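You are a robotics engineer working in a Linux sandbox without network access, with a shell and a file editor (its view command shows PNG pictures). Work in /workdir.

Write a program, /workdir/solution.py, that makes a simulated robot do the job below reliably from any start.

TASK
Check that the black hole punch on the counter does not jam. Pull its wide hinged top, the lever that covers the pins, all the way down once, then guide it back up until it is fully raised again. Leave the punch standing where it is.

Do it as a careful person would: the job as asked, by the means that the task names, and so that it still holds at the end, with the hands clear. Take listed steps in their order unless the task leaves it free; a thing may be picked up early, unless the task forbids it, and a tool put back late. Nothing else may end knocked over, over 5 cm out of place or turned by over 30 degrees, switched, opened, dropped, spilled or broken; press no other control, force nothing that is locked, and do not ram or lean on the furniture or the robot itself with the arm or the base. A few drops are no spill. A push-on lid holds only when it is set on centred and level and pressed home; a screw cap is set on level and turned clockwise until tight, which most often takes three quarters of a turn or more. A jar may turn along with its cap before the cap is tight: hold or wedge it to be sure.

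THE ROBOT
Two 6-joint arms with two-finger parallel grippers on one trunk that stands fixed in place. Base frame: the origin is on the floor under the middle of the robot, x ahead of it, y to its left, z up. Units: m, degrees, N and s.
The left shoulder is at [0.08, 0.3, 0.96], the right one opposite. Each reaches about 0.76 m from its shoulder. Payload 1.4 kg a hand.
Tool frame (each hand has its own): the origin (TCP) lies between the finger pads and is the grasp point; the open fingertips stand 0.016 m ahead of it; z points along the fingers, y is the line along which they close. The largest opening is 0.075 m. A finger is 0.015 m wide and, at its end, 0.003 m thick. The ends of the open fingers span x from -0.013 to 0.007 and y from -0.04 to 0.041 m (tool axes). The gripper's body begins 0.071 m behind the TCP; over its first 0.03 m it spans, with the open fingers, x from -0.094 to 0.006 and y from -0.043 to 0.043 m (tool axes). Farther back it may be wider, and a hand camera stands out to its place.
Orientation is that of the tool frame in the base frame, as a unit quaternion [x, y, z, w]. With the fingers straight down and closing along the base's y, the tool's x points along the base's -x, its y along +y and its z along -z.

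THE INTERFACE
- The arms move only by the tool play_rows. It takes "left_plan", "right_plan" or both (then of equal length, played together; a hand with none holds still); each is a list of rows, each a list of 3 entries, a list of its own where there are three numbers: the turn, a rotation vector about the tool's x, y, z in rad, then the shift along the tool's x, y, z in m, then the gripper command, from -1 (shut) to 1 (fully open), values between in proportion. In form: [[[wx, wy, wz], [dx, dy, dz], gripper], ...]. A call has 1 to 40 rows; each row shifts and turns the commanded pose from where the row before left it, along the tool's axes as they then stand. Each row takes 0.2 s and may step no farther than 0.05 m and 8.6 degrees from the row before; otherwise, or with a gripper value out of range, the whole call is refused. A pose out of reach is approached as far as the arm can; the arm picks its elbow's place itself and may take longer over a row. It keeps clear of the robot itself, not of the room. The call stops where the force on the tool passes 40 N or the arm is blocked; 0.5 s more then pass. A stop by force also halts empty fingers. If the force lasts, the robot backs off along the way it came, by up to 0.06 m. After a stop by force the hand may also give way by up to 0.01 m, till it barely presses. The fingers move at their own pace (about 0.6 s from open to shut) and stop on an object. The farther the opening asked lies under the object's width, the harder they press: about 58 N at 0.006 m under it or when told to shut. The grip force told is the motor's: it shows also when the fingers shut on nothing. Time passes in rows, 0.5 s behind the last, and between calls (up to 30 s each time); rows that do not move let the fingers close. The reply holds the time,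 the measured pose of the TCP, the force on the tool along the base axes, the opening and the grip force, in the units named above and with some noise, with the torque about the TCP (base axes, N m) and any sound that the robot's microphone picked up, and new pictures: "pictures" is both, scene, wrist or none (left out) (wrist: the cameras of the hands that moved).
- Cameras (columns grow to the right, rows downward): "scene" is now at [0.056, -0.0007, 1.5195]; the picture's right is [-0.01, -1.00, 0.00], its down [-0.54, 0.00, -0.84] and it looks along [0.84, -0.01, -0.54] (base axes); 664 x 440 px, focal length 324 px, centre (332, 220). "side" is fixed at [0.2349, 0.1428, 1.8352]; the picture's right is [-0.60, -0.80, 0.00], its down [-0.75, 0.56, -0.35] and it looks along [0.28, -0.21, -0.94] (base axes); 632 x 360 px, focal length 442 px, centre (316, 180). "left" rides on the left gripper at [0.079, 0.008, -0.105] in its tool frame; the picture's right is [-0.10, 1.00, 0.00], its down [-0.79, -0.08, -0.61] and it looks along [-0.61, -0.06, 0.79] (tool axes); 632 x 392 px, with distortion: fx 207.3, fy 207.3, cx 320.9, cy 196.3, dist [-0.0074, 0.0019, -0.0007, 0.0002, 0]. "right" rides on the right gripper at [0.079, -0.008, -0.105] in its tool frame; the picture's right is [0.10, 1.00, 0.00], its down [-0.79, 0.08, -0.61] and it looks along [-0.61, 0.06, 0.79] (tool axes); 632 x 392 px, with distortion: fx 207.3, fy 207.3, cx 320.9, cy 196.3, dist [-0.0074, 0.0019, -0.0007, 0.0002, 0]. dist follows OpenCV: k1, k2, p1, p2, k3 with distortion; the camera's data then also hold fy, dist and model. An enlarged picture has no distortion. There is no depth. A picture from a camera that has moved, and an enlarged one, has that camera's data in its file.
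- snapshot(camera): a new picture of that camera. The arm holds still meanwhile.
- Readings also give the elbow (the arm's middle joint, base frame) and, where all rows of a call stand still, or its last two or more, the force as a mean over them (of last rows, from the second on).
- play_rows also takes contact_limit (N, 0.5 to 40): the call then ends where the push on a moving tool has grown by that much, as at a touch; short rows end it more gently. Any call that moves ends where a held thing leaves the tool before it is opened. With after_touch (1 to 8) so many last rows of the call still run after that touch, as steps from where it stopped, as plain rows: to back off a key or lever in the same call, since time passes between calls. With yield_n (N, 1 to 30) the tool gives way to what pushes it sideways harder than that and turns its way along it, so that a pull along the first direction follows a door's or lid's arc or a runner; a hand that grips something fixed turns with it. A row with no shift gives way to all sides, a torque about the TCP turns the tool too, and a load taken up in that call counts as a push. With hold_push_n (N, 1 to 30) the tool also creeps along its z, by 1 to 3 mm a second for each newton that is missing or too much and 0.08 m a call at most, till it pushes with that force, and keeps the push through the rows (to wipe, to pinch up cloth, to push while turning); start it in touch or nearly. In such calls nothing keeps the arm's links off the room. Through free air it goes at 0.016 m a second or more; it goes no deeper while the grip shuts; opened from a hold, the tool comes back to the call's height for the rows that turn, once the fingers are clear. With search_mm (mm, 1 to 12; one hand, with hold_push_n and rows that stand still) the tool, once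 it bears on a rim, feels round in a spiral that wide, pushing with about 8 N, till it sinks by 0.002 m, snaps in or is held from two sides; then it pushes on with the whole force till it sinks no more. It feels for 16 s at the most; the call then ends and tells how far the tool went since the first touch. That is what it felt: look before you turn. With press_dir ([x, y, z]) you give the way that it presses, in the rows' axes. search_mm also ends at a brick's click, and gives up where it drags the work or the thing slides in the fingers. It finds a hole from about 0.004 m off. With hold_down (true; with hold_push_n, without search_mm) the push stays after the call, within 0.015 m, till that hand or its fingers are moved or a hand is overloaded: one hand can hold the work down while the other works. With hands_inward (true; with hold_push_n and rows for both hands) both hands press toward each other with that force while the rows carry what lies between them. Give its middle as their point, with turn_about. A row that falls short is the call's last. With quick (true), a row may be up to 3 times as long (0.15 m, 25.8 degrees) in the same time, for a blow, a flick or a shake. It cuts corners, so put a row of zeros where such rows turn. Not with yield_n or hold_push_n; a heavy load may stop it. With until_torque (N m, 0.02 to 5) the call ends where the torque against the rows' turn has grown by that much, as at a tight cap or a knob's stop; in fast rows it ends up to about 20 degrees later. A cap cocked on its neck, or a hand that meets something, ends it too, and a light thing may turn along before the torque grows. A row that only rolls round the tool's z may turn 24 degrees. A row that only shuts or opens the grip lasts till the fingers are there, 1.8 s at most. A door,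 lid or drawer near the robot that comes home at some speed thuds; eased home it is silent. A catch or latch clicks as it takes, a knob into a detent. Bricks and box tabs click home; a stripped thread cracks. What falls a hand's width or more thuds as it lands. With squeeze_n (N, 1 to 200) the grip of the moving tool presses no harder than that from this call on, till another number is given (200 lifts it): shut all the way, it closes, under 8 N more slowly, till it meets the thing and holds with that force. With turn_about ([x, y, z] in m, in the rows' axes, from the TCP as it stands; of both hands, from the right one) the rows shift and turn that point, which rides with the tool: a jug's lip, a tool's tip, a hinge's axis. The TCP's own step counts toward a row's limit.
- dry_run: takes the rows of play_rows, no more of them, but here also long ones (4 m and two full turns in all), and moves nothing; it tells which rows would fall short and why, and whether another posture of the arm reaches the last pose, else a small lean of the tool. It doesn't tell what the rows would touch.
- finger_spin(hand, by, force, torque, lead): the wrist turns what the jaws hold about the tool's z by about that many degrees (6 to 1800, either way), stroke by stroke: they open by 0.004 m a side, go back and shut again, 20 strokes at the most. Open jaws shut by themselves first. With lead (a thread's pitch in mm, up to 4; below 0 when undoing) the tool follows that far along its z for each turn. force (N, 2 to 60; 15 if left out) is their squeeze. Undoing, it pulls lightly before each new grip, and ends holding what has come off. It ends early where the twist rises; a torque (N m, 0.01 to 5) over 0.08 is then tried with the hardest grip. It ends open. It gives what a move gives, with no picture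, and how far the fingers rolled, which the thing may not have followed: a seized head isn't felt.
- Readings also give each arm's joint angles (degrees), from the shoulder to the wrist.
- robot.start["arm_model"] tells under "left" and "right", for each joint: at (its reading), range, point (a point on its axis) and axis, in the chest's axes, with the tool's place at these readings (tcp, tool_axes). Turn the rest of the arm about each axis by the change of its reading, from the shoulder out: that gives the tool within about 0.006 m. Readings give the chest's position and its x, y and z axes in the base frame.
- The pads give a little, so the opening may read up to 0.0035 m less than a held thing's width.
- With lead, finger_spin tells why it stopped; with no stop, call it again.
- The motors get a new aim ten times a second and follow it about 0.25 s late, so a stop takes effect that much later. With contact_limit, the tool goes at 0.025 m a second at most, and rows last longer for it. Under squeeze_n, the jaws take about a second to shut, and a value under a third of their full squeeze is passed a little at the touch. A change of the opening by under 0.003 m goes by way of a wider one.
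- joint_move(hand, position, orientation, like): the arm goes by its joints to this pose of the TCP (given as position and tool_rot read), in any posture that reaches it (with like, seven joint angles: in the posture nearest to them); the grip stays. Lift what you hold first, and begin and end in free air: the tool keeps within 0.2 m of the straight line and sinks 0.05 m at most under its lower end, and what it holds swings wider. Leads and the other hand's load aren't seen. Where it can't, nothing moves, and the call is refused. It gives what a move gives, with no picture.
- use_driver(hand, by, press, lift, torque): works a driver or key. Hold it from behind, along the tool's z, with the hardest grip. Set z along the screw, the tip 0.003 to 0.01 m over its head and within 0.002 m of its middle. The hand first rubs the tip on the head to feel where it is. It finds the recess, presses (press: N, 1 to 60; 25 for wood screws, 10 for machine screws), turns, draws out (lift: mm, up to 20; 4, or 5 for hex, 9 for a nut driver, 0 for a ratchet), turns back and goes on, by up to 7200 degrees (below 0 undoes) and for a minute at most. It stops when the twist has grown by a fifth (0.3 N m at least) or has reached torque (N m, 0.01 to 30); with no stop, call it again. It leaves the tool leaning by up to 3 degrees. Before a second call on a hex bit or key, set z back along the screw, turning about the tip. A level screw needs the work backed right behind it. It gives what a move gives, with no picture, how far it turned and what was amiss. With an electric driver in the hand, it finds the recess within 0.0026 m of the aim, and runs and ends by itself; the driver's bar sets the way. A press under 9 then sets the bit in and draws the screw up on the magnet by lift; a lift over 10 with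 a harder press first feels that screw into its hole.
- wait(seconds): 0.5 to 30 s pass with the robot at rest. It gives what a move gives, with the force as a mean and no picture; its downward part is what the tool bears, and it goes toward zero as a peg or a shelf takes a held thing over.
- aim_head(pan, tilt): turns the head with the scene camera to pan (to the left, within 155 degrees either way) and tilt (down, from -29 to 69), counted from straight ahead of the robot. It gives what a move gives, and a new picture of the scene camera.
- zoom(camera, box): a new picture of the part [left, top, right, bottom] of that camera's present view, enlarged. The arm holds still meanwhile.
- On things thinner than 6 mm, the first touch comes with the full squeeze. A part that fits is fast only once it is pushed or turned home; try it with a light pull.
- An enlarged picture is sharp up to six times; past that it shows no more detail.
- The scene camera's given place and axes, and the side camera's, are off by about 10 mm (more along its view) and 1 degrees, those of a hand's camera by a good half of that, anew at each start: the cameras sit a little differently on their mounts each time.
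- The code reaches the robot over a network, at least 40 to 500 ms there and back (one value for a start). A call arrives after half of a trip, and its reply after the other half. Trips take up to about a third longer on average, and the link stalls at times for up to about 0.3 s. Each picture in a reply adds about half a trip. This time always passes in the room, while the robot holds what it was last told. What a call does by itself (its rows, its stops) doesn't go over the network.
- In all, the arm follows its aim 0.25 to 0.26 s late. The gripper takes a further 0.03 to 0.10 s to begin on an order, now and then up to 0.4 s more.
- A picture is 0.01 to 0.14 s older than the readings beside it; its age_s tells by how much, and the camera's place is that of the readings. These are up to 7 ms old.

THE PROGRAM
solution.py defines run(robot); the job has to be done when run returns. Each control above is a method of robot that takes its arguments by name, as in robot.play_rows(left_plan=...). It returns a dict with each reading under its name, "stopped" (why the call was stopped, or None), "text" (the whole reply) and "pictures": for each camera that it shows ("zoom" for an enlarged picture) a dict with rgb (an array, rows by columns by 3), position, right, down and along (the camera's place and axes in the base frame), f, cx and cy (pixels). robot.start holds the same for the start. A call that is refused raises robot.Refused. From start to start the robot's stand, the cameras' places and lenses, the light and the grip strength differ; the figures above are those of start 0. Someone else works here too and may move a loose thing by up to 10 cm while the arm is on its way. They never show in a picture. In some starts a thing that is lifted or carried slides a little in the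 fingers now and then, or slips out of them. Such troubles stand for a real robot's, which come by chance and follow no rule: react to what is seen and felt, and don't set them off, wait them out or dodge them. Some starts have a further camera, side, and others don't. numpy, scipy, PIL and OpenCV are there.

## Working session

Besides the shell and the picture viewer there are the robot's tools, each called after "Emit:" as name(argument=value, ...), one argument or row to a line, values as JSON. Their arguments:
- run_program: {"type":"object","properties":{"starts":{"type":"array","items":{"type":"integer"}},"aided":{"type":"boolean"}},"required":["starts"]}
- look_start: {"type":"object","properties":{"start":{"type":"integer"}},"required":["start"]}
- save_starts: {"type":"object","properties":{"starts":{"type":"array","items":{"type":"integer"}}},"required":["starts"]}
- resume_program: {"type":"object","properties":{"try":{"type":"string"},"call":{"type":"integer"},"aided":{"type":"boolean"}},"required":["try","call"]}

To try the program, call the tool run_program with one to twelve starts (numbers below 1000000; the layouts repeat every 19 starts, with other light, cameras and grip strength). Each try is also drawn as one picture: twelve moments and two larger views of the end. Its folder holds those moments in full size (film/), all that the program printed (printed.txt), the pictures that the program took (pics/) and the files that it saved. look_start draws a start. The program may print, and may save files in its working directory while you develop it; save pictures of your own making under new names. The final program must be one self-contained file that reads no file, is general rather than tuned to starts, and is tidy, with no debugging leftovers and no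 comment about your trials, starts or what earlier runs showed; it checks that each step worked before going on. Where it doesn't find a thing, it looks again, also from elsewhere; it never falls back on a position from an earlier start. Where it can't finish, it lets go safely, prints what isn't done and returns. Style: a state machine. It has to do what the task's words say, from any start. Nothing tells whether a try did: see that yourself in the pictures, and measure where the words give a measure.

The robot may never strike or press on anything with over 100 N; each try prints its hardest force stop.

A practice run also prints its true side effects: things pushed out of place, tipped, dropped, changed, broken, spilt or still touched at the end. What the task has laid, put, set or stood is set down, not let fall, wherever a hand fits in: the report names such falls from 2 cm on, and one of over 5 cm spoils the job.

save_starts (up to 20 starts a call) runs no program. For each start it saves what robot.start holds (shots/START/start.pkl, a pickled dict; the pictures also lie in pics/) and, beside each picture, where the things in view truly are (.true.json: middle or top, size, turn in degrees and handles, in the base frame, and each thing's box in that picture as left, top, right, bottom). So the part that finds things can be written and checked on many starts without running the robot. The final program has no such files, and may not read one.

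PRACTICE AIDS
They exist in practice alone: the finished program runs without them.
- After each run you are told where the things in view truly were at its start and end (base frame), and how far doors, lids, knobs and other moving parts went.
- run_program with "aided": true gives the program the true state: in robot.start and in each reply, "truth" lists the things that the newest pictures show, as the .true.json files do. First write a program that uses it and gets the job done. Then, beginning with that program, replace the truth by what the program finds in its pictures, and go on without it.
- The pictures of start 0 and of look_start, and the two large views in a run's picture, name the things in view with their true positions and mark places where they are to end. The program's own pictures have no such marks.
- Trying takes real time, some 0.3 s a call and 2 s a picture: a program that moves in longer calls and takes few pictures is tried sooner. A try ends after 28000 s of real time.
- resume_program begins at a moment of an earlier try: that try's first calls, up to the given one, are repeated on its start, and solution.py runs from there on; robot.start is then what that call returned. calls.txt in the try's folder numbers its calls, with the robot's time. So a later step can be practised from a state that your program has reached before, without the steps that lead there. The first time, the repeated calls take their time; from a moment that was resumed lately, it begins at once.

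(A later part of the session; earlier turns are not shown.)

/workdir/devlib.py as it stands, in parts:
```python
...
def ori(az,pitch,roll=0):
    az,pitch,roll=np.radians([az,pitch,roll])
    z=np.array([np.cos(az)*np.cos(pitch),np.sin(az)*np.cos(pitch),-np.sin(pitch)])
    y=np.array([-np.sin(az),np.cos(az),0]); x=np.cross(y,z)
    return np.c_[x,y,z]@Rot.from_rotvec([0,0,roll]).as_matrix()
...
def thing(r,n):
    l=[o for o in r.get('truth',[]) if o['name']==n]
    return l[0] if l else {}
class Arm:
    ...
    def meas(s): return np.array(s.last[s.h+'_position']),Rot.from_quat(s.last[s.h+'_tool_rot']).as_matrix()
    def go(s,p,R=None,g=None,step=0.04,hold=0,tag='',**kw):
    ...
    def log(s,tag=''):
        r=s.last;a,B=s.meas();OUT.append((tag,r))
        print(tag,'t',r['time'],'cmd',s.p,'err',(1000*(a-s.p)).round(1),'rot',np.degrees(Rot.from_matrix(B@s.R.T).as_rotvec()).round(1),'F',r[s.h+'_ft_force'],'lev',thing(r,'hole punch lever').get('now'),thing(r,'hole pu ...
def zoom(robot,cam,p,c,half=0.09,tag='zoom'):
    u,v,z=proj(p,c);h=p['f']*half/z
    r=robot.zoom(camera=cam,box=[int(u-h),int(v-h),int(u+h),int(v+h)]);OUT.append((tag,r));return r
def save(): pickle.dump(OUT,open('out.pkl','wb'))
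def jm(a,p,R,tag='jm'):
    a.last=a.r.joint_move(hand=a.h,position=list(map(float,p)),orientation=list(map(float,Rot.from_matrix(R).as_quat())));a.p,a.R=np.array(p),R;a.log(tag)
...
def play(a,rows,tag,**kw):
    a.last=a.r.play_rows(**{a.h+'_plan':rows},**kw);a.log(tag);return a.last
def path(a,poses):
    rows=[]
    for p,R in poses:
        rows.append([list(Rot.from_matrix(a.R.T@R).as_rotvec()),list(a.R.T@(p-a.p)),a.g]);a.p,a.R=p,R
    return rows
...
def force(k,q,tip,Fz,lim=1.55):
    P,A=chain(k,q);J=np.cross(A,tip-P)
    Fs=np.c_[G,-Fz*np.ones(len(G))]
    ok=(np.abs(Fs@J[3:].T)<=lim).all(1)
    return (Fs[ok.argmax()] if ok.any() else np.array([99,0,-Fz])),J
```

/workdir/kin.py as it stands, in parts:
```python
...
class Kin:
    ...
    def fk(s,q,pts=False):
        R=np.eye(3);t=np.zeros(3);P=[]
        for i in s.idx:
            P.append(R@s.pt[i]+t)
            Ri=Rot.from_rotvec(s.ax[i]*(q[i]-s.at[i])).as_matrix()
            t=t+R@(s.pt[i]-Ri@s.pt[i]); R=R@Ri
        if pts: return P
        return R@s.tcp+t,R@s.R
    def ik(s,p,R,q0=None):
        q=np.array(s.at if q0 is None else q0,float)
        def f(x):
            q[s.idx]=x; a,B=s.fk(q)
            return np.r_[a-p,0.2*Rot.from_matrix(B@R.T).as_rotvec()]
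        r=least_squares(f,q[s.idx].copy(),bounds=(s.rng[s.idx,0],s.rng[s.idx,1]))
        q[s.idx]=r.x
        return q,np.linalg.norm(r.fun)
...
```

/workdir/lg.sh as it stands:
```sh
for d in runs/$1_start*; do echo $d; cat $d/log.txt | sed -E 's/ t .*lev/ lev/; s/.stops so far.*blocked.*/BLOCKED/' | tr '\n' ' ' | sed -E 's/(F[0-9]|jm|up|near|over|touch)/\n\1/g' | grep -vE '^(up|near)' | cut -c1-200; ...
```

Emit:
run_program(
  starts=[3,1,2],
  aided=true,
)

```text
start 3: the program ran to its end; ended at 31 s after 15 calls; force stops 0; side effects: none; picture: runs/010_start3/film.png
truly, at the start (base frame, m): hole punch lever middle [0.67, 0.02, 0.968], turned to -0.0 degrees (shut 0.0, open 16.0); kitchen scale tare button middle [0.622, -0.275, 0.929], slid to -0.0 (shut 0.0, open 0.002); marker pen middle [0.648, 0.38, 0.919], turned -20.0 degrees; button middle [0.648, -0.5, 0.912], turned 0.0 degrees; kitchen scale middle [0.708, -0.22, 0.919], turned -90.0 degrees; hole punch middle [0.67, 0.03, 0.929], turned 0.0 degrees; wire handle middle [0.77, 0.228, 0.935], turned to 0.0 degrees (shut 0.0, open 155.0); clip jaw middle [0.784, 0.246, 0.935], turned to -0.0 degrees (shut 0.0, open 38.0); binder clip middle [0.791, 0.244, 0.935], turned 80.0 degrees; top right counter drawer middle [0.774, -0.443, 0.778], slid to 0.0 (shut 0.0, open 0.475); wire handle middle [0.805, 0.222, 0.935], turned to 0.0 degrees (shut 0.0, open 155.0); backing card middle [0.678, 0.63, 0.91], turned -85.0 degrees; right counter cupboard door middle [0.577, 0.148, 0.51], turned to 0.0 degrees (shut 0.0, open 94.0); thread spool middle [0.668, -0.65, 0.931], turned 0.0 degrees; small bowl middle [0.818, -0.44, 0.945], turned 0.0 degrees
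truly, at the end (base frame, m): hole punch lever middle [0.671, 0.02, 0.968], turned to -0.0 degrees (shut 0.0, open 16.0); hole punch middle [0.671, 0.031, 0.929], turned 0.0 degrees; kitchen scale middle [0.708, -0.22, 0.919], turned -90.0 degrees; kitchen scale tare button middle [0.622, -0.275, 0.929], slid to -0.0 (shut 0.0, open 0.002); marker pen middle [0.648, 0.38, 0.919], turned -20.0 degrees; wire handle middle [0.77, 0.228, 0.935], turned to 0.0 degrees (shut 0.0, open 155.0); wire handle middle [0.805, 0.222, 0.935], turned to 0.0 degrees (shut 0.0, open 155.0); binder clip middle [0.791, 0.244, 0.935], turned 80.0 degrees; clip jaw middle [0.784, 0.246, 0.935], turned to -0.0 degrees (shut 0.0, open 38.0); box lid middle [0.948, 0.1, 1.007], turned -85.0 degrees; gift box middle [0.948, 0.1, 0.958], turned -85.0 degrees; lid middle [0.998, -0.22, 0.998], turned -90.0 degrees; backing card middle [0.678, 0.63, 0.91], turned -85.0 degrees; button tin middle [0.998, -0.22, 0.952], turned -90.0 degrees; right counter cupboard door middle [0.577, 0.148, 0.51], turned to 0.0 degrees (shut 0.0, open 94.0)
truly, parts that move: hole punch lever turns from 0 (shut) to 16 (open) degrees: -0 at the start, -0 to 12.4 on the way, -0 at the end; kitchen scale tare button slides from 0 (shut) to 2 (open) mm: -0 at the start, -0 to -0 on the way, -0 at the end; wire handle turns from 0 (shut) to 155 (open) degrees: 0 at the start, 0 to 0 on the way, 0 at the end; clip jaw turns from 0 (shut) to 38 (open) degrees: -0 at the start, -0 to -0 on the way, -0 at the end; top right counter drawer slides from 0 (shut) to 475 (open) mm: 0 at the start, 0 to 0 on the way, 0 at the end; wire handle turns from 0 (shut) to 155 (open) degrees: 0 at the start, 0 to 0 on the way, 0 at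 the end; right counter cupboard door turns from 0 (shut) to 94 (open) degrees: 0 at the start, 0 to 0 on the way, 0 at the end

start 1: the program ran to its end; ended at 27 s after 14 calls; force stops 2, the hardest at 40 N; side effects: none; picture: runs/010_start1/film.png
truly, at the start (base frame, m): hole punch lever middle [0.72, 0.02, 0.968], turned to -0.0 degrees (shut 0.0, open 16.0); kitchen scale tare button middle [0.672, -0.275, 0.929], slid to -0.0 (shut 0.0, open 0.002); marker pen middle [0.698, 0.38, 0.919], turned -20.0 degrees; button middle [0.698, -0.5, 0.912], turned 0.0 degrees; kitchen scale middle [0.758, -0.22, 0.919], turned -90.0 degrees; hole punch middle [0.72, 0.03, 0.929], turned 0.0 degrees; wire handle middle [0.82, 0.228, 0.935], turned to 0.0 degrees (shut 0.0, open 155.0); clip jaw middle [0.834, 0.246, 0.935], turned to -0.0 degrees (shut 0.0, open 38.0)
truly, at the end (base frame, m): hole punch lever middle [0.721, 0.023, 0.968], turned to -0.0 degrees (shut 0.0, open 16.0); hole punch middle [0.721, 0.033, 0.929], turned 0.0 degrees; kitchen scale middle [0.758, -0.22, 0.919], turned -90.0 degrees; kitchen scale tare button middle [0.672, -0.275, 0.929], slid to -0.0 (shut 0.0, open 0.002); wire handle middle [0.82, 0.228, 0.935], turned to 0.0 degrees (shut 0.0, open 155.0); wire handle middle [0.855, 0.222, 0.935], turned to 0.0 degrees (shut 0.0, open 155.0); binder clip middle [0.841, 0.244, 0.935], turned 80.0 degrees; marker pen middle [0.698, 0.38, 0.919], turned -20.0 degrees; clip jaw middle [0.834, 0.246, 0.935], turned to -0.0 degrees (shut 0.0, open 38.0); gift box middle [0.998, 0.1, 0.958], turned -85.0 degrees; box lid middle [0.998, 0.1, 1.007], turned -85.0 degrees; button tin middle [1.048, -0.22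, 0.952], turned -90.0 degrees; lid middle [1.048, -0.22, 0.998], turned -90.0 degrees
truly, parts that move: hole punch lever turns from 0 (shut) to 16 (open) degrees: -0 at the start, -0 to 15.2 on the way, -0 at the end; kitchen scale tare button slides from 0 (shut) to 2 (open) mm: -0 at the start, -0 to -0 on the way, -0 at the end; wire handle turns from 0 (shut) to 155 (open) degrees: 0 at the start, 0 to 0 on the way, 0 at the end; clip jaw turns from 0 (shut) to 38 (open) degrees: -0 at the start, -0 to -0 on the way, -0 at the end; wire handle turns from 0 (shut) to 155 (open) degrees: 0 at the start, 0 to 0 on the way, 0 at the end; wire handle turns from 0 (shut) to 155 (open) degrees: 0 at the start, 0 to 0 on the way, 0 at the end

start 2: the program ran to its end; ended at 39 s after 26 calls; force stops 0; side effects: none; picture: runs/010_start2/film.png
truly, at the start (base frame, m): hole punch lever middle [0.67, -0.03, 0.968], turned to -0.0 degrees (shut 0.0, open 16.0); kitchen scale tare button middle [0.622, -0.325, 0.929], slid to -0.0 (shut 0.0, open 0.002); marker pen middle [0.648, 0.33, 0.919], turned -20.0 degrees; kitchen scale middle [0.708, -0.27, 0.919], turned -90.0 degrees; button middle [0.648, -0.55, 0.912], turned 0.0 degrees; wire handle middle [0.77, 0.178, 0.935], turned to 0.0 degrees (shut 0.0, open 155.0); backing card middle [0.678, 0.58, 0.91], turned -85.0 degrees; hole punch middle [0.67, -0.02, 0.929], turned 0.0 degrees; clip jaw middle [0.784, 0.196, 0.935], turned to -0.0 degrees (shut 0.0, open 38.0); binder clip middle [0.791, 0.194, 0.935], turned 80.0 degrees; wire handle middle [0.805, 0.172, 0.935], turned to 0.0 degrees (shut 0.0, open 155.0); top right counter drawer middle [0.774, -0.493, 0.778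], slid to 0.0 (shut 0.0, open 0.475)
truly, at the end (base frame, m): hole punch lever middle [0.67, -0.03, 0.968], turned to -0.0 degrees (shut 0.0, open 16.0); hole punch middle [0.67, -0.02, 0.929], turned 0.0 degrees; kitchen scale middle [0.708, -0.27, 0.919], turned -90.0 degrees; kitchen scale tare button middle [0.622, -0.325, 0.929], slid to -0.0 (shut 0.0, open 0.002); marker pen middle [0.648, 0.33, 0.919], turned -20.0 degrees; wire handle middle [0.77, 0.178, 0.935], turned to 0.0 degrees (shut 0.0, open 155.0); wire handle middle [0.805, 0.172, 0.935], turned to 0.0 degrees (shut 0.0, open 155.0); binder clip middle [0.791, 0.194, 0.935], turned 80.0 degrees; clip jaw middle [0.784, 0.196, 0.935], turned to -0.0 degrees (shut 0.0, open 38.0); backing card middle [0.678, 0.58, 0.91], turned -85.0 degrees; box lid middle [0.948, 0.05, 1.007], turned -85.0 degrees; gift box middle [0.948, 0.05, 0.958], turned -85.0 degrees
truly, parts that move: hole punch lever turns from 0 (shut) to 16 (open) degrees: -0 at the start, -0 to -0 on the way, -0 at the end; kitchen scale tare button slides from 0 (shut) to 2 (open) mm: -0 at the start, -0 to -0 on the way, -0 at the end; wire handle turns from 0 (shut) to 155 (open) degrees: 0 at the start, 0 to 0 on the way, 0 at the end; clip jaw turns from 0 (shut) to 38 (open) degrees: -0 at the start, -0 to -0 on the way, -0 at the end; wire handle turns from 0 (shut) to 155 (open) degrees: 0 at the start, 0 to 0 on the way, 0 at the end; top right counter drawer slides from 0 (shut) to 475 (open) mm: 0 at the start, 0 to 0 on the way, 0 at the end
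```

```bash
cd /workdir; bash lg.sh 010
```

```text
runs/010_start1

jm lev -0.0 [0.72, 0.03, 0.929] None [] (np.float64(10.568822072492281), 25, 38) 
over lev -0.0 [0.72, 0.03, 0.929] [-4.67, -1.69, -0.59] [] 
touch lev 2.7 [0.72, 0.031, 0.929] [6.57, 2.05, 4.88] [] 
F2 lev 4.0 [0.72, 0.031, 0.929] [-10.96, -4.3, 1.17] []     Fv [ 0.  0. -2.] dq [  0.1   9.4   0.  -12.   12.2   0.6  -0.3] tip [-1.2 -1.2 35.8] 
F5 lev 7.4 [0.72, 0.032, 0.929] [3.7, 1.24, 5.74] []     Fv [ 0.7  0.2 -5. ] dq [ 0.   8.   0.  -9.9 12.6  1.1 -0.9] tip [-0.7 -3.9 -5.7] 
F7 lev 15.2 [0.72, 0.032, 0.929] [-11.04, -3.97, 3.95] ['heard: thud']     Fv [ 3.1  1.  -7. ] dq [-0.1  9.2  0.  -8.9 13.9  1.5 -1.2] tip [ 5.7 -6.3 -0.1] 
F9 lev 2.1 [0.721, 0.033, 0.929] [-23.2, -8.44, -4.38] []     Fv [ 5.4  1.7 -9. ] dq [-0.2 10.9  0.  -9.5 16.7  2.5 -2.2] tip [12.3 -6.4  5.1] 
F10 lev 0.9 [0.721, 0.033, 0.929] None ['stops so far: 1, the hardest at 40 N', 'stopped in row 2 (right hand): the force on the tool passed its limit at 40 N (the readings are from after the stop); t
over lev -0.0 [0.721, 0.033, 0.929] None ['right hand out of reach, approached as far as the arm can: row 1 (row 1: the arm is stretched; short by 0.01 m and 1.0 degrees)', 'stops so far: 2, the harde

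runs/010_start2

jm lev -0.0 [0.67, -0.02, 0.929] None [] (np.float64(5.280151512977636), 40, 47) 
over lev -0.0 [0.67, -0.02, 0.929] None ["right hand out of reach, approached as far as the arm can: row 8 (row 8: the arm can't take that pose from this posture; short by 0.017 m and 2.0 degrees)"] 
touch lev -0.0 [0.67, -0.02, 0.929] [-0.54, -0.42, -1.3] [] 
F2 lev -0.0 [0.67, -0.02, 0.929] [4.41, 1.37, -0.32] []     Fv [ 0.  0. -2.] dq [ 0.9  3.   0.  -5.9  1.5 -0.9  2.4] tip [-17.4 -19.  -25.1] 
F5 lev -0.0 [0.67, -0.02, 0.929] [-0.63, 0.49, 0.81] []     Fv [ 0.  0. -5.] dq [ 1.   4.2  0.  -5.6  1.5 -0.8  2.7] tip [-27.  -27.6 -44.1] 
F7 lev -0.0 [0.67, -0.02, 0.929] [1.33, 0.36, 5.66] []     Fv [ 0.3  0.  -7. ] dq [ 1.1  5.   0.  -4.7  2.1  0.4  2.2] tip [-28.  -29.5 -48. ] 
F9 lev -0.0 [0.67, -0.02, 0.929] [-4.24, -0.86, 7.34] []     Fv [ 1.7  0.2 -9. ] dq [ 0.9  6.2  0.  -4.   2.   2.1  2. ] tip [-27.5 -30.  -48.8] 
F10 lev -0.0 [0.67, -0.02, 0.929] [-4.17, -0.77, 8.54] []     Fv [  2.3   0.8 -10. ] dq [ 1.2  6.7  0.  -4.1  2.4  3.2  1.9] tip [-27.5 -30.1 -49.2] 
F11 lev -0.0 [0.67, -0.02, 0.929] [-2.07, -1.03, 11.26] []     Fv [  2.9   1.4 -11. ] dq [ 1.4  7.2  0.  -3.6  2.1  3.7  1.8] tip [-27.7 -30.  -49.5] 
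F12 lev -0.0 [0.67, -0.02, 0.929] [-3.13, -1.46, 12.1] []     Fv [  3.4   2.4 -12. ] dq [ 1.4  7.7  0.  -3.8  2.5  3.7  1.8] tip [-28.4 -27.9 -49.5] 
F13 lev -0.0 [0.67, -0.02, 0.929] [-8.87, -3.19, 11.34] []     Fv [  4.    3.2 -13. ] dq [ 1.6  7.9  0.  -3.2  2.   3.9  1.9] tip [-28.6 -27.3 -49.7] 
F14 lev -0.0 [0.67, -0.02, 0.929] [-3.06, -3.24, 14.83] []     Fv [  4.5   4.1 -14. ] dq [ 1.9  8.4  0.  -3.2  2.3  3.8  1.9] tip [-29.  -27.1 -49.9] 
F15 lev -0.0 [0.67, -0.02, 0.929] [-4.08, -4.02, 15.0] []     Fv [  5.1   4.9 -15. ] dq [ 2.1  8.8  0.  -3.3  2.5  4.1  1.9] tip [-29.2 -27.  -50.1] 
F12 lev -0.0 [0.67, -0.02, 0.929] [-9.26, -2.8, 9.98] []     Fv [  3.4   2.4 -12. ] dq [ 1.5  7.5  0.  -3.6  2.4  4.   1.8] tip [-28.7 -27.4 -49.7] 
F9 lev -0.0 [0.67, -0.02, 0.929] [-4.74, -1.22, 5.92] []     Fv [ 1.7  0.2 -9. ] dq [ 1.3  6.2  0.  -4.6  3.   3.7  2. ] tip [-27.5 -29.8 -49. ] 
F6 lev -0.0 [0.67, -0.02, 0.929] [-6.0, -1.45, 0.49] []     Fv [ 0.  0. -6.] dq [ 1.4  4.8  0.  -6.3  3.1  0.9  2.4] tip [-28.6 -28.7 -48. ] 
F3 lev -0.0 [0.67, -0.02, 0.929] [1.59, 0.03, -0.66] []     Fv [ 0.  0. -3.] dq [ 1.5  3.6  0.  -6.4  1.6 -1.   2.8] tip [-21.3 -27.5 -34.6] 
F0 lev -0.0 [0.67, -0.02, 0.929] [0.13, -0.49, -2.69] []     Fv [0. 0. 0.] dq [ 1.1  2.6  0.  -6.   0.7 -1.2  3. ] tip [-13.1 -19.1 -15.2] 
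over lev -0.0 [0.67, -0.02, 0.929] [-0.72, 0.49, -2.75] [] 

runs/010_start3

jm lev -0.0 [0.67, 0.03, 0.929] None [] (np.float64(6.711929677819936), 30, 47) 
over lev -0.0 [0.67, 0.03, 0.929] None ["right hand out of reach, approached as far as the arm can: row 9 (row 9: the arm can't take that pose from this posture; short by 0.011 m and 1.0 degrees)"] 
touch lev 1.2 [0.67, 0.03, 0.929] [7.4, 2.27, 4.36] [] 
F2 lev -0.0 [0.67, 0.03, 0.929] [-9.31, -2.41, -0.65] []     Fv [ 0.  0. -2.] dq [ 0.2  6.   0.  -8.5  6.1  0.   1.1] tip [-7.9 -7.3  2. ] 
F5 lev 6.4 [0.67, 0.031, 0.929] [4.29, 2.4, 6.03] []     Fv [ 0.  0. -5.] dq [ 0.3  6.1  0.  -5.7  8.6  1.1  0.6] tip [-5.3 -8.1 -7.8] 
F7 lev 8.4 [0.67, 0.031, 0.929] [0.9, 1.85, 7.21] []     Fv [ 1.3  0.3 -7. ] dq [ 0.3  6.4  0.  -4.   9.1  2.   0.3] tip [ -1.8 -10.4 -11.7] 
F9 lev 11.0 [0.67, 0.031, 0.929] [4.52, 2.92, 9.24] []     Fv [ 2.8  1.3 -9. ] dq [ 0.3  7.   0.  -3.8 11.2  2.4  0.2] tip [  4.2 -10.3 -15.9] 
F10 lev 12.4 [0.67, 0.031, 0.929] [3.93, 2.61, 10.18] []     Fv [  3.7   1.4 -10. ] dq [ 0.3  7.2  0.  -3.5 11.9  2.7  0.1] tip [  7.4 -11.8 -18.4] 
F11 lev 0.2 [0.671, 0.031, 0.929] [0.24, 1.19, 9.74] [BLOCKED     Fv [  4.4   2.  -11. ] dq [ 0.2  8.   0.  -1.9 14.2  4.2 -0.8] tip [14.5 -4.3  1.6] 
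over lev -0.0 [0.671, 0.031, 0.929] None ["right hand out of reach, approached as far as the arm can: row 3 (row 3: the arm can't take that pose from this posture; short by 0.024 m and 2.0 degrees)", 
```

```bash
cd /workdir; ls; cat exp.py; grep -E "^(jm|over|near|touch|F10)" runs/010_start1/log.txt | cut -c1-600
```

```text
devlib.py
exp.py
kin.py
lg.sh
my
pics
post.py
runs
shots
show.py
solution.py
start0
def run(robot):
    import sys;so=sys.stdout;sys.stdout=open('log.txt','w')
    s=robot.start
    c=np.array(thing(s,'hole punch')['centre'])+[0,0,0.015]
    sc=robot.aim_head(pan=2,tilt=42)['pictures']['scene']
    zoom(robot,'scene',sc,c,0.09,'s0')
    zoom(robot,'side',s['pictures']['side'],c,0.09,'side0')
    a=Arm(robot,'right')
    a.go(a.p+[0.02,0,0.17],ori(0,50,30),g=-1,tag='up',pictures='wrist')
    jm(a,a.p,a.R)
    k=Kin(s,'right');K=np.array([80,80,80,10,10,10.])
    h=np.array(thing(s,'hole punch lever')['handles'][0])+[-0.03,0.0,0]
    best=[]
    for pitch in (25,30,35,38,41,44,47,50):
        for az in range(20,70,5):
            R=ori(az,pitch,90);tip=h+[0,0,0.01];q,e=k.ik(tip-0.014*R[:,2],R)
            if e<1e-3 and q[3]>np.radians(22):
                F,J=force(k,q,tip,13,0.9);best.append((np.hypot(*F[:2]),az,pitch))
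    _,az,pitch=min(best);R=ori(az,pitch,90);print(min(best))
    a.go(h+[-0.02,-0.02,0.08]-0.014*R[:,2],R,hold=3,tag='over',pictures='wrist')
    h=np.array(thing(a.last,'hole punch lever')['handles'][0])+[-0.03,0.0,0]
    a.go(h+[0,0,0.03]-0.014*R[:,2],R,step=0.01,hold=3,tag='near',pictures='wrist')
    a.go(h+[0,0,-0.02]-0.014*R[:,2],R,step=0.01,hold=3,tag='touch')
    p,B=a.meas();h=p+0.014*B[:,2]
    def cmd(F):
        f=np.clip((F-2)/9,0,1)
        tip=h+[0,-0.007*f,-0.026*f]
        q,e=k.ik(tip-0.014*R[:,2],R)
        Fv,J=force(k,q,tip,F,0.9)
        qc=q.copy();qc[k.idx]+=J@Fv/K
        return qc,Fv,tip
    for F in (2,5,7,9,10,11,12,13,14,15,12,9,6,3,0):
        qc,Fv,tip=cmd(F)
        r=a.go(*k.fk(qc),step=0.01,hold=2,tag=f'F{F}',pictures='wrist' if F in (2,15) else 'none')
        p,B=a.meas()
        print('    Fv',Fv,'dq',(np.degrees(qc)-r['right_joint angles']).round(1),'tip',(1000*(p+0.014*B[:,2]-h)).round(1))
        if F==15:
            zoom(robot,'scene',sc,c,0.09,'s1');zoom(robot,'side',s['pictures']['side'],c,0.09,'side1')
        if r['stopped']: a.p,a.R=a.meas();break
    a.go(h+[-0.02,-0.02,0.08]-0.014*R[:,2],R,hold=3,tag='over')
    save();sys.stdout.close();sys.stdout=so
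jm t 5.7 cmd [ 0.4193 -0.3008  1.0546] err [-0.5  1.  -0.4] rot [0.2 0.5 0.4] F [0.8, 0.8, 1.3] lev -0.0 [0.72, 0.03, 0.929] None []
over t 10.6 cmd [ 0.66   -0.0317  1.0706] err [-2.2 -2.5 14.2] rot [ 0.3 -2.3 -0.1] F [-4.2, -2.2, -0.8] lev -0.0 [0.72, 0.03, 0.929] [-4.67, -1.69, -0.59] []
near t 13.3 cmd [ 0.68   -0.0117  1.0206] err [ -4.8  -5.8 -36.3] rot [-2.   3.8 -0.1] F [0.5, 0.7, -4.1] lev -0.0 [0.72, 0.03, 0.929] [0.1, -0.35, -2.19] []
touch t 15.9 cmd [ 0.68   -0.0117  0.9706] err [11.3  2.1 38.6] rot [ 2.7 -6.5 -0.2] F [5.3, 2.8, 4.6] lev 2.7 [0.72, 0.031, 0.929] [6.57, 2.05, 4.88] []
F10 t 25.0 cmd [ 0.6788 -0.0371  0.892 ] err [ 27.4  23.5 116. ] rot [ 10.9 -16.7   1.2] F [-13.0, -4.8, -2.8] lev 0.9 [0.721, 0.033, 0.929] None ['stops so far: 1, the hardest at 40 N', 'stopped in row 2 (right hand): the force on the tool passed its limit at 40 N (the readings are from after the stop); the commanded pose is now the measured one']
over t 26.6 cmd [ 0.6722 -0.0293  1.0906] err [  12.3    5.5 -128.9] rot [-0.9  4.  -1.6] F [-2.7, -1.4, -5.2] lev -0.0 [0.721, 0.033, 0.929] None ['right hand out of reach, approached as far as the arm can: row 1 (row 1: the arm is stretched; short by 0.01 m and 1.0 degrees)', 'stops so far: 2, the hardest at 40 N', 'stopped in row 2 (right hand): the force on the tool passed its limit at 40 N (the readings are from after the stop); the commanded pose is now the measured one']
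```

```bash
cd /workdir; python3 - <<'EOF'
import pickle
o=pickle.load(open('runs/010_start1/out.pkl','rb'))
for t,r in o:
    if 'right_joint angles' in r: print(t,r['right_position'],r['right_joint angles'])
EOF
cp exp.py exp_press.py
cat > exp.py <<'EOF'
def run(robot):
    import sys;so=sys.stdout;sys.stdout=open('log.txt','w')
    s=robot.start
    a=Arm(robot,'right')
    a.go(a.p+[0.02,0,0.17],ori(0,50,30),g=-1,tag='up')
    jm(a,a.p,a.R)
    k=Kin(s,'right')
    def rep(q):
        print('    dq',(q-a.last['right_joint angles']).round(1))
    for e in (70,55,45,38,30,22):
        for dz in (-5,0):
            q=np.array([5,68-e/2+dz,0,e,60-e/2,90,90.])
            a.go(*k.fk(np.radians(q)),step=0.04 if dz else 0.01,hold=2,tag=f'e{e}');rep(q)
        for i in range(3):
            a.last=robot.wait(seconds=0.5);a.log('wait');rep(q)
    save();sys.stdout.close();sys.stdout=so
EOF
(sed '/^if __name__/,$d' kin.py; cat devlib.py exp.py) > solution.py
```

```text
up [0.4179, -0.301, 1.0541] [-4.9, -7.1, 0.0, 101.2, 46.6, 86.5, 25.9]
jm [0.4188, -0.2998, 1.0542] [-4.6, -7.0, 0.0, 101.3, 46.3, 86.7, 26.2]
over [0.6578, -0.0342, 1.0848] [19.1, 56.9, 0.0, 18.0, 51.0, 85.7, 86.0]
near [0.6752, -0.0175, 0.9843] [20.1, 69.4, 0.0, 12.7, 50.4, 86.6, 86.6]
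touch [0.6913, -0.0096, 1.0092] [20.2, 56.5, 0.0, 40.9, 23.7, 86.2, 87.3]
F2 [0.6901, -0.0108, 1.0449] [20.1, 59.8, 0.0, 26.4, 34.7, 86.2, 87.3]
F5 [0.6911, -0.0132, 1.0044] [19.9, 63.4, 0.0, 25.2, 36.9, 86.3, 87.2]
F7 [0.6972, -0.0155, 1.0097] [19.7, 63.7, 0.0, 24.7, 35.5, 86.8, 87.3]
F9 [0.7036, -0.0157, 1.0145] [19.5, 63.5, 0.0, 25.8, 32.5, 86.8, 88.1]
F10 [0.7062, -0.0136, 1.008] [19.4, 64.5, 0.0, 25.8, 31.2, 85.8, 88.7]
over [0.6845, -0.0238, 0.9617] [19.3, 64.7, 0.0, 27.6, 39.8, 86.4, 87.8]
```

Emit:
run_program(
  starts=[1],
  aided=true,
)

```text
start 1: the program ran to its end; ended at 51 s after 32 calls; force stops 0; side effects: none; picture: runs/011_start1/film.png
truly, at the start (base frame, m): hole punch lever middle [0.72, 0.02, 0.968], turned to -0.0 degrees (shut 0.0, open 16.0); kitchen scale tare button middle [0.672, -0.275, 0.929], slid to -0.0 (shut 0.0, open 0.002); marker pen middle [0.698, 0.38, 0.919], turned -20.0 degrees; button middle [0.698, -0.5, 0.912], turned 0.0 degrees; kitchen scale middle [0.758, -0.22, 0.919], turned -90.0 degrees; hole punch middle [0.72, 0.03, 0.929], turned 0.0 degrees; wire handle middle [0.82, 0.228, 0.935], turned to 0.0 degrees (shut 0.0, open 155.0); clip jaw middle [0.834, 0.246, 0.935], turned to -0.0 degrees (shut 0.0, open 38.0)
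truly, at the end (base frame, m): hole punch lever middle [0.72, 0.02, 0.968], turned to -0.0 degrees (shut 0.0, open 16.0); kitchen scale middle [0.758, -0.22, 0.919], turned -90.0 degrees; kitchen scale tare button middle [0.672, -0.275, 0.929], slid to -0.0 (shut 0.0, open 0.002); hole punch middle [0.72, 0.03, 0.929], turned 0.0 degrees; small bowl middle [0.868, -0.44, 0.945], turned 0.0 degrees; marker pen middle [0.698, 0.38, 0.919], turned -20.0 degrees; button middle [0.698, -0.5, 0.912], turned 0.0 degrees; lid middle [1.048, -0.22, 0.998], turned -90.0 degrees; button tin middle [1.048, -0.22, 0.952], turned -90.0 degrees; top right counter drawer middle [0.824, -0.443, 0.778], slid to 0.0 (shut 0.0, open 0.475); box lid middle [0.998, 0.1, 1.007], turned -85.0 degrees; gift box middle [0.998, 0.1, 0.958], turned -85.0 degrees; wire handle middle [0.82, 0.228, 0.935], turned to 0.0 degrees (shut 0.0, open 155.0); clip jaw middle [0.834, 0.246, 0.935], turned to -0.0 degrees (shut 0.0, open 38.0)
truly, parts that move: hole punch lever turns from 0 (shut) to 16 (open) degrees: -0 at the start, -0 to -0 on the way, -0 at the end; kitchen scale tare button slides from 0 (shut) to 2 (open) mm: -0 at the start, -0 to -0 on the way, -0 at the end; wire handle turns from 0 (shut) to 155 (open) degrees: 0 at the start, 0 to 0 on the way, 0 at the end; clip jaw turns from 0 (shut) to 38 (open) degrees: -0 at the start, -0 to -0 on the way, -0 at the end; top right counter drawer slides from 0 (shut) to 475 (open) mm: 0 at the start, 0 to 0 on the way, 0 at the end
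```

```bash
cd /workdir; d=$(ls -d runs/*_start1 | tail -1); echo $d; cat $d/log.txt | sed -E 's/ cmd \[[^]]*\]//; s/ lev [^]]*\]//' | tr '\n' ' ' | sed -E 's/(e[0-9]{2}|wait|jm)/\n\1/g' | cut -c1-200
```

```text
runs/011_start1
up t 2.1 err [-1.1  0.2  0.7] rot [-0.1  0.4  0.4] F [4.3, -0.5, 2.7] None [] 
jm t 3.0 err [-0.2  0.6  0.7] rot [-0.   0.1  0.4] F [0.8, -0.2, 1.3] None [] 
e70 t 5.8 err [-3.  -0.5  2.2] rot [-0.   0.1 -0. ] F [-2.4, 0.2, -0.4] [-4.98, -1.27, -1.9] []     dq [ 0.   0.7  0.  -0.5 -0.3  0.1  0.1] 
e70 t 8.3 err [-1.8 -0.8  3.1] rot [ 0.1 -0.4  0.1] F [-4.3, 0.1, -0.5] [-4.91, -0.35, -1.17] []     dq [ 0.1  0.7  0.  -0.7  0.4  0.1  0.1] 
wait t 9.5 err [-1.7 -0.8  3.1] rot [ 0.1 -0.4  0.1] F [-4.4, -0.8, -1.2] [-4.42, -0.09, -1.25] []     dq [ 0.1  0.7  0.  -0.7  0.4  0.1  0.1] 
wait t 10.8 err [-1.7 -0.8  3.1] rot [ 0.1 -0.4  0.1] F [-4.3, -1.3, -0.8] [-4.28, -0.27, -1.04] []     dq [ 0.1  0.7  0.  -0.7  0.4  0.1  0.1] 
wait t 12.1 err [-1.7 -0.8  3.2] rot [ 0.1 -0.4  0.1] F [-4.0, -0.5, -1.3] [-4.09, -0.46, -1.12] []     dq [ 0.1  0.7  0.  -0.7  0.4  0.1  0.1] 
e55 t 13.6 err [-1.4 -0.4  8.1] rot [ 0.  -0.9  0.2] F [-4.8, -0.8, -0.8] [-5.48, -0.54, -1.73] []     dq [0.  0.7 0.  0.1 0.1 0.1 0.1] 
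e55 t 16.0 err [-2.4 -0.5  4.8] rot [ 0.  -0.4  0.1] F [-6.7, -1.9, -1.9] [-7.54, -0.68, -2.28] []     dq [ 0.   0.9  0.  -0.7  0.3  0.1  0.1] 
wait t 17.3 err [-2.3 -0.5  4.9] rot [ 0.  -0.4  0.1] F [-7.3, -0.1, -2.7] [-6.83, -0.73, -2.06] []     dq [ 0.   0.9  0.  -0.7  0.3  0.1  0.1] 
wait t 18.6 err [-2.3 -0.5  4.9] rot [ 0.  -0.4  0.1] F [-7.1, -1.8, -2.6] [-6.93, -0.86, -2.55] []     dq [ 0.   0.9  0.  -0.7  0.3  0.1  0.1] 
wait t 19.9 err [-2.3 -0.5  4.9] rot [ 0.  -0.4  0.1] F [-7.2, -1.1, -1.4] [-6.77, -0.57, -2.22] []     dq [ 0.   0.9  0.  -0.7  0.3  0.1  0.1] 
e45 t 21.4 err [-1.7 -0.1  5.4] rot [-0.1 -0.6  0.1] F [-9.4, -1.7, -4.5] [-11.39, -1.24, -4.82] []     dq [ 0.   0.7  0.  -0.4  0.3  0.   0.1] 
e45 t 23.8 err [-0.1 -0.4  6.7] rot [ 0.1 -0.8  0.1] F [-9.1, -0.3, -3.2] [-11.02, -1.2, -4.27] []     dq [0.1 0.4 0.  0.3 0.1 0.1 0.1] 
wait t 25.1 err [-0.1 -0.4  6.7] rot [ 0.1 -0.8  0.1] F [-7.7, 0.6, -2.5] [-8.04, -0.87, -3.16] []     dq [0.1 0.4 0.  0.3 0.1 0.1 0.1] 
wait t 26.3 err [-0.1 -0.4  6.7] rot [ 0.1 -0.8  0.1] F [-9.0, -0.9, -2.9] [-7.71, -0.57, -3.23] []     dq [0.1 0.4 0.  0.3 0.1 0.1 0.1] 
wait t 27.6 err [ 0.  -0.4  6.7] rot [ 0.1 -0.8  0.1] F [-7.7, 0.2, -2.3] [-8.31, -0.64, -2.95] []     dq [0.1 0.4 0.  0.4 0.1 0.1 0.1] 
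e38 t 29.2 err [ 0.6 -0.3 -9.5] rot [-0.2  0.6  0. ] F [-2.6, 0.1, -2.7] [-3.92, -0.52, -3.37] []     dq [ 0.   0.3  0.  -2.4  1.4  0.   0.1] 
e38 t 31.6 err [-0.9 -0.6 11.2] rot [ 0.1 -1.4 -0. ] F [0.4, -0.4, 2.7] [-0.39, -0.06, 2.03] []     dq [ 0.1  1.3  0.  -0.7  0.9  0.1  0.1] 
wait t 32.8 err [-0.9 -0.6 11. ] rot [ 0.1 -1.4 -0. ] F [0.9, 0.0, 1.3] [0.39, -0.04, 1.73] []     dq [ 0.1  1.3  0.  -0.8  0.9  0.1  0.1] 
wait t 34.1 err [-0.9 -0.6 10.8] rot [ 0.1 -1.4 -0. ] F [0.4, -0.3, 1.7] [0.02, 0.3, 1.93] []     dq [ 0.1  1.3  0.  -0.8  0.9  0.1  0.1] 
wait t 35.4 err [-0.9 -0.9 10.6] rot [ 0.1 -1.3  0. ] F [0.6, 0.6, 2.3] [-0.23, -0.38, 1.93] []     dq [ 0.1  1.2  0.  -0.8  0.9  0.1  0.1] 
e30 t 37.0 err [ 0.5 -0.6 -2. ] rot [-0.1  0.2  0. ] F [-10.6, -0.2, -6.1] [-11.85, -1.08, -5.09] []     dq [ 0.  -0.4  0.   0.5 -0.3  0.   0.1] 
e30 t 39.4 err [-0.5 -0.3  3.1] rot [-0.  -0.3  0. ] F [-0.5, -0.5, 0.6] [0.3, -0.31, 0.18] []     dq [ 0.   0.3  0.  -0.1  0.1  0.   0.1] 
wait t 40.7 err [-0.4 -0.8  2.8] rot [-0.  -0.3  0. ] F [-6.9, -1.7, -3.6] [-7.34, -0.64, -2.84] []     dq [0.  0.3 0.  0.  0.  0.  0.1] 
wait t 42.0 err [-0.3 -0.8  2.9] rot [-0.  -0.3  0. ] F [-6.4, 0.0, -3.1] [-6.98, -0.67, -2.84] []     dq [0.  0.3 0.  0.  0.  0.  0.1] 
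wait t 43.2 err [-0.3 -0.7  3. ] rot [-0.  -0.3  0. ] F [-5.4, -1.5, -3.4] [-6.63, -1.09, -2.94] []     dq [0.  0.3 0.  0.  0.  0.  0.1] 
e22 t 44.9 err [  1.4   0.6 -12.6] rot [-0.1  1.   0.1] F [-1.9, -0.4, -2.9] [-0.67, -0.36, -1.95] []     dq [-0.1  1.1  0.  -4.5  2.3  0.   0.1] 
e22 t 47.4 err [-0.5 -0.1  9.3] rot [ 0.2 -1.5  0. ] F [-12.0, -1.4, -3.4] [0.54, 0.09, 1.07] []     dq [ 0.   2.5  0.  -3.8  2.8  0.   0. ] 
wait t 48.7 err [-0.5 -0.3  7.2] rot [ 0.1 -1.2 -0. ] F [-9.7, -1.1, -3.1] [-10.13, -0.91, -3.69] []     dq [ 0.   2.4  0.  -4.   2.7  0.   0. ] 
wait t 50.0 err [-0.5 -0.3  7.3] rot [ 0.1 -1.2 -0. ] F [-9.6, -1.4, -2.6] [-9.93, -1.27, -3.26] []     dq [ 0.   2.4  0.  -3.9  2.7  0.   0. ] 
wait t 51.2 err [-0.4 -0.3  7.3] rot [ 0.1 -1.2 -0. ] F [-9.5, -0.7, -3.8] [-9.79, -0.87, -3.47] []     dq [ 0.   2.4  0.  -3.9  2.7  0.   0. ] 
```

```bash
cd /workdir; cat >> devlib.py <<'EOF'
def ik3(k,tip,e=40,j6=90,j7=90):
    q=np.radians([20,55,0,e,35,j6,j7])
    def f(x):
        q[[0,1,4]]=x;p,R=k.fk(q);return p+0.014*R[:,2]-tip
    r=least_squares(f,q[[0,1,4]].copy());q[[0,1,4]]=r.x
    assert np.linalg.norm(r.fun)<1e-4
    return q
def goq(a,k,q,n,hold=2,tag='',**kw):
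    s=0.5-0.5*np.cos(np.pi*np.arange(1,n+1)/n)
    rows=path(a,[k.fk(a.q+(q-a.q)*t) for t in list(s)+[1]*hold]);a.q=q
    return play(a,rows,tag,**kw)
EOF
cat > exp.py <<'EOF'
def run(robot):
    import sys;so=sys.stdout;sys.stdout=open('log.txt','w')
    s=robot.start
    c=np.array(thing(s,'hole punch')['centre'])+[0,0,0.015]
    sc=robot.aim_head(pan=2,tilt=42)['pictures']['scene']
    zoom(robot,'scene',sc,c,0.09,'s0')
    zoom(robot,'side',s['pictures']['side'],c,0.09,'side0')
    a=Arm(robot,'right')
    k=Kin(s,'right');K=np.array([80,80,80,10,10,10.])
    a.go(a.p+[0.02,0,0.17],ori(0,50,30),g=-1,tag='up',pictures='wrist')
    jm(a,a.p,a.R);a.q=k.ik(a.p,a.R)[0]
    h=np.array(thing(s,'hole punch lever')['handles'][0])+[-0.03,0.0,0]
    goq(a,k,ik3(k,h+[-0.02,-0.02,0.09]),16,tag='over',pictures='wrist')
    h=np.array(thing(a.last,'hole punch lever')['handles'][0])+[-0.03,0.0,0]
    goq(a,k,ik3(k,h+[0,0,0.04]),8,tag='near',pictures='wrist')
    def cmd(F,tip):
        q=ik3(k,tip)
        Fv,J=force(k,q,tip,F,0.9)
        qc=q.copy();qc[k.idx]+=J@Fv/K
        return qc,Fv,tip
    h0=h.copy();h=h+[0,0,0.02]
    for i in range(3):
        goq(a,k,cmd(2,h)[0],6,tag='touch');p,B=a.meas();h[2]=(p+0.014*B[:,2])[2]
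    print(h-h0)
    for F in (2,5,7,9,10,11,12,13,14,15,12,9,6,3,0):
        f=np.clip((F-2)/10,0,1)
        qc,Fv,tip=cmd(F,h+[0,-0.007*f,-0.026*f])
        r=goq(a,k,qc,5,tag=f'F{F}',pictures='wrist' if F in (2,15) else 'none')
        p,B=a.meas()
        print('    Fv',Fv,'dq',(np.degrees(qc)-r['right_joint angles']).round(1),'tip',(1000*(p+0.014*B[:,2]-h)).round(1))
        if F==15:
            zoom(robot,'scene',sc,c,0.09,'s1');zoom(robot,'side',s['pictures']['side'],c,0.09,'side1')
        if r['stopped']: a.p,a.R=a.meas();a.q=np.radians(r['right_joint angles']);break
    goq(a,k,ik3(k,h0+[0,0,0.07]),8,tag='up')
    save();sys.stdout.close();sys.stdout=so
EOF
(sed '/^if __name__/,$d' kin.py; cat devlib.py exp.py) > solution.py; python3 - <<'EOF'
exec(open('/workdir/solution.py').read())
k=Kin(pickle.load(open('/workdir/shots/0/start.pkl','rb')),'right')
for h in ([0.62,-0.077,1.07],[0.64,-0.057,0.96],[0.64,-0.007,0.96],[0.69,-0.007,1.02],[0.69,-0.007,0.96]):
    q=ik3(k,np.array(h));print(np.degrees(q).round(),force(k,q,np.array(h),13,0.9)[0])
EOF
```

```text
[18. 41.  0. 40. 55. 90. 90.] [  7.    2.4 -13. ]
[19. 53.  0. 40. 51. 90. 90.] [  4.8   1.5 -13. ]
[23. 55.  0. 40. 45. 90. 90.] [  5.9   2.5 -13. ]
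[21. 54.  0. 40. 30. 90. 90.] [ 12.4   4.8 -13. ]
[21. 59.  0. 40. 31. 90. 90.] [  9.6   3.9 -13. ]
```

Emit:
run_program(
  starts=[3,1,2],
  aided=true,
)

```text
start 3: the program ran to its end; ended at 65 s after 28 calls; force stops 0; side effects: none; picture: runs/012_start3/film.png
truly, at the start (base frame, m): hole punch lever middle [0.67, 0.02, 0.968], turned to -0.0 degrees (shut 0.0, open 16.0); kitchen scale tare button middle [0.622, -0.275, 0.929], slid to -0.0 (shut 0.0, open 0.002); marker pen middle [0.648, 0.38, 0.919], turned -20.0 degrees; button middle [0.648, -0.5, 0.912], turned 0.0 degrees; kitchen scale middle [0.708, -0.22, 0.919], turned -90.0 degrees; hole punch middle [0.67, 0.03, 0.929], turned 0.0 degrees; wire handle middle [0.77, 0.228, 0.935], turned to 0.0 degrees (shut 0.0, open 155.0); clip jaw middle [0.784, 0.246, 0.935], turned to -0.0 degrees (shut 0.0, open 38.0); binder clip middle [0.791, 0.244, 0.935], turned 80.0 degrees; top right counter drawer middle [0.774, -0.443, 0.778], slid to 0.0 (shut 0.0, open 0.475); wire handle middle [0.805, 0.222, 0.935], turned to 0.0 degrees (shut 0.0, open 155.0); backing card middle [0.678, 0.63, 0.91], turned -85.0 degrees; right counter cupboard door middle [0.577, 0.148, 0.51], turned to 0.0 degrees (shut 0.0, open 94.0); thread spool middle [0.668, -0.65, 0.931], turned 0.0 degrees; small bowl middle [0.818, -0.44, 0.945], turned 0.0 degrees
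truly, at the end (base frame, m): hole punch lever middle [0.672, 0.021, 0.968], turned to -0.0 degrees (shut 0.0, open 16.0); hole punch middle [0.672, 0.031, 0.929], turned 0.0 degrees; kitchen scale middle [0.708, -0.22, 0.919], turned -90.0 degrees; marker pen middle [0.648, 0.38, 0.919], turned -20.0 degrees; kitchen scale tare button middle [0.622, -0.275, 0.929], slid to -0.0 (shut 0.0, open 0.002); wire handle middle [0.77, 0.228, 0.935], turned to 0.0 degrees (shut 0.0, open 155.0); wire handle middle [0.805, 0.222, 0.935], turned to 0.0 degrees (shut 0.0, open 155.0); binder clip middle [0.791, 0.244, 0.935], turned 80.0 degrees; clip jaw middle [0.784, 0.246, 0.935], turned to -0.0 degrees (shut 0.0, open 38.0); box lid middle [0.948, 0.1, 1.007], turned -85.0 degrees; gift box middle [0.948, 0.1, 0.958], turned -85.0 degrees; lid middle [0.998, -0.22, 0.998], turned -90.0 degrees; backing card middle [0.678, 0.63, 0.91], turned -85.0 degrees; button tin middle [0.998, -0.22, 0.952], turned -90.0 degrees; right counter cupboard door middle [0.577, 0.148, 0.51], turned to 0.0 degrees (shut 0.0, open 94.0)
truly, parts that move: hole punch lever turns from 0 (shut) to 16 (open) degrees: -0 at the start, -0 to 16 on the way, -0 at the end; kitchen scale tare button slides from 0 (shut) to 2 (open) mm: -0 at the start, -0 to -0 on the way, -0 at the end; wire handle turns from 0 (shut) to 155 (open) degrees: 0 at the start, 0 to 0 on the way, 0 at the end; clip jaw turns from 0 (shut) to 38 (open) degrees: -0 at the start, -0 to -0 on the way, -0 at the end; top right counter drawer slides from 0 (shut) to 475 (open) mm: 0 at the start, 0 to 0 on the way, 0 at the end; wire handle turns from 0 (shut) to 155 (open) degrees: 0 at the start, 0 to 0 on the way, 0 at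 the end; right counter cupboard door turns from 0 (shut) to 94 (open) degrees: 0 at the start, 0 to 0 on the way, 0 at the end

start 1: the program ran to its end; ended at 39 s after 18 calls; force stops 0; side effects: none; picture: runs/012_start1/film.png
truly, at the start (base frame, m): hole punch lever middle [0.72, 0.02, 0.968], turned to -0.0 degrees (shut 0.0, open 16.0); kitchen scale tare button middle [0.672, -0.275, 0.929], slid to -0.0 (shut 0.0, open 0.002); marker pen middle [0.698, 0.38, 0.919], turned -20.0 degrees; button middle [0.698, -0.5, 0.912], turned 0.0 degrees; kitchen scale middle [0.758, -0.22, 0.919], turned -90.0 degrees; hole punch middle [0.72, 0.03, 0.929], turned 0.0 degrees; wire handle middle [0.82, 0.228, 0.935], turned to 0.0 degrees (shut 0.0, open 155.0); clip jaw middle [0.834, 0.246, 0.935], turned to -0.0 degrees (shut 0.0, open 38.0)
truly, at the end (base frame, m): hole punch lever middle [0.721, 0.02, 0.968], turned to -0.0 degrees (shut 0.0, open 16.0); hole punch middle [0.721, 0.031, 0.929], turned 0.0 degrees; kitchen scale middle [0.758, -0.22, 0.919], turned -90.0 degrees; kitchen scale tare button middle [0.672, -0.275, 0.929], slid to -0.0 (shut 0.0, open 0.002); wire handle middle [0.82, 0.228, 0.935], turned to 0.0 degrees (shut 0.0, open 155.0); binder clip middle [0.841, 0.244, 0.935], turned 80.0 degrees; marker pen middle [0.698, 0.38, 0.919], turned -20.0 degrees; clip jaw middle [0.834, 0.246, 0.935], turned to -0.0 degrees (shut 0.0, open 38.0); box lid middle [0.998, 0.1, 1.007], turned -85.0 degrees; gift box middle [0.998, 0.1, 0.958], turned -85.0 degrees; lid middle [1.048, -0.22, 0.998], turned -90.0 degrees; button tin middle [1.048, -0.22, 0.952], turned -90.0 degrees
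truly, parts that move: hole punch lever turns from 0 (shut) to 16 (open) degrees: -0 at the start, -0 to 11.2 on the way, -0 at the end; kitchen scale tare button slides from 0 (shut) to 2 (open) mm: -0 at the start, -0 to -0 on the way, -0 at the end; wire handle turns from 0 (shut) to 155 (open) degrees: 0 at the start, 0 to 0 on the way, 0 at the end; clip jaw turns from 0 (shut) to 38 (open) degrees: -0 at the start, -0 to -0 on the way, -0 at the end

start 2: the program ran to its end; ended at 53 s after 28 calls; force stops 0; side effects: none; picture: runs/012_start2/film.png
truly, at the start (base frame, m): hole punch lever middle [0.67, -0.03, 0.968], turned to -0.0 degrees (shut 0.0, open 16.0); kitchen scale tare button middle [0.622, -0.325, 0.929], slid to -0.0 (shut 0.0, open 0.002); marker pen middle [0.648, 0.33, 0.919], turned -20.0 degrees; kitchen scale middle [0.708, -0.27, 0.919], turned -90.0 degrees; button middle [0.648, -0.55, 0.912], turned 0.0 degrees; wire handle middle [0.77, 0.178, 0.935], turned to 0.0 degrees (shut 0.0, open 155.0); backing card middle [0.678, 0.58, 0.91], turned -85.0 degrees; hole punch middle [0.67, -0.02, 0.929], turned 0.0 degrees; clip jaw middle [0.784, 0.196, 0.935], turned to -0.0 degrees (shut 0.0, open 38.0); binder clip middle [0.791, 0.194, 0.935], turned 80.0 degrees; wire handle middle [0.805, 0.172, 0.935], turned to 0.0 degrees (shut 0.0, open 155.0); top right counter drawer middle [0.774, -0.493, 0.778], slid to 0.0 (shut 0.0, open 0.475)
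truly, at the end (base frame, m): hole punch lever middle [0.671, -0.03, 0.968], turned to -0.0 degrees (shut 0.0, open 16.0); hole punch middle [0.671, -0.019, 0.929], turned 0.0 degrees; marker pen middle [0.648, 0.33, 0.919], turned -20.0 degrees; kitchen scale middle [0.708, -0.27, 0.919], turned -90.0 degrees; kitchen scale tare button middle [0.622, -0.325, 0.929], slid to -0.0 (shut 0.0, open 0.002); wire handle middle [0.77, 0.178, 0.935], turned to 0.0 degrees (shut 0.0, open 155.0); wire handle middle [0.805, 0.172, 0.935], turned to 0.0 degrees (shut 0.0, open 155.0); binder clip middle [0.791, 0.194, 0.935], turned 80.0 degrees; clip jaw middle [0.784, 0.196, 0.935], turned to -0.0 degrees (shut 0.0, open 38.0); box lid middle [0.948, 0.05, 1.007], turned -85.0 degrees; gift box middle [0.948, 0.05, 0.958], turned -85.0 degrees; backing card middle [0.678, 0.58, 0.91], turned -85.0 degrees; lid middle [0.998, -0.27, 0.998], turned -90.0 degrees; button tin middle [0.998, -0.27, 0.952], turned -90.0 degrees
truly, parts that move: hole punch lever turns from 0 (shut) to 16 (open) degrees: -0 at the start, -0 to 16 on the way, -0 at the end; kitchen scale tare button slides from 0 (shut) to 2 (open) mm: -0 at the start, -0 to -0 on the way, -0 at the end; wire handle turns from 0 (shut) to 155 (open) degrees: 0 at the start, 0 to 0 on the way, 0 at the end; clip jaw turns from 0 (shut) to 38 (open) degrees: -0 at the start, -0 to -0 on the way, -0 at the end; wire handle turns from 0 (shut) to 155 (open) degrees: 0 at the start, 0 to 0 on the way, 0 at the end; top right counter drawer slides from 0 (shut) to 475 (open) mm: 0 at the start, 0 to 0 on the way, 0 at the end
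```

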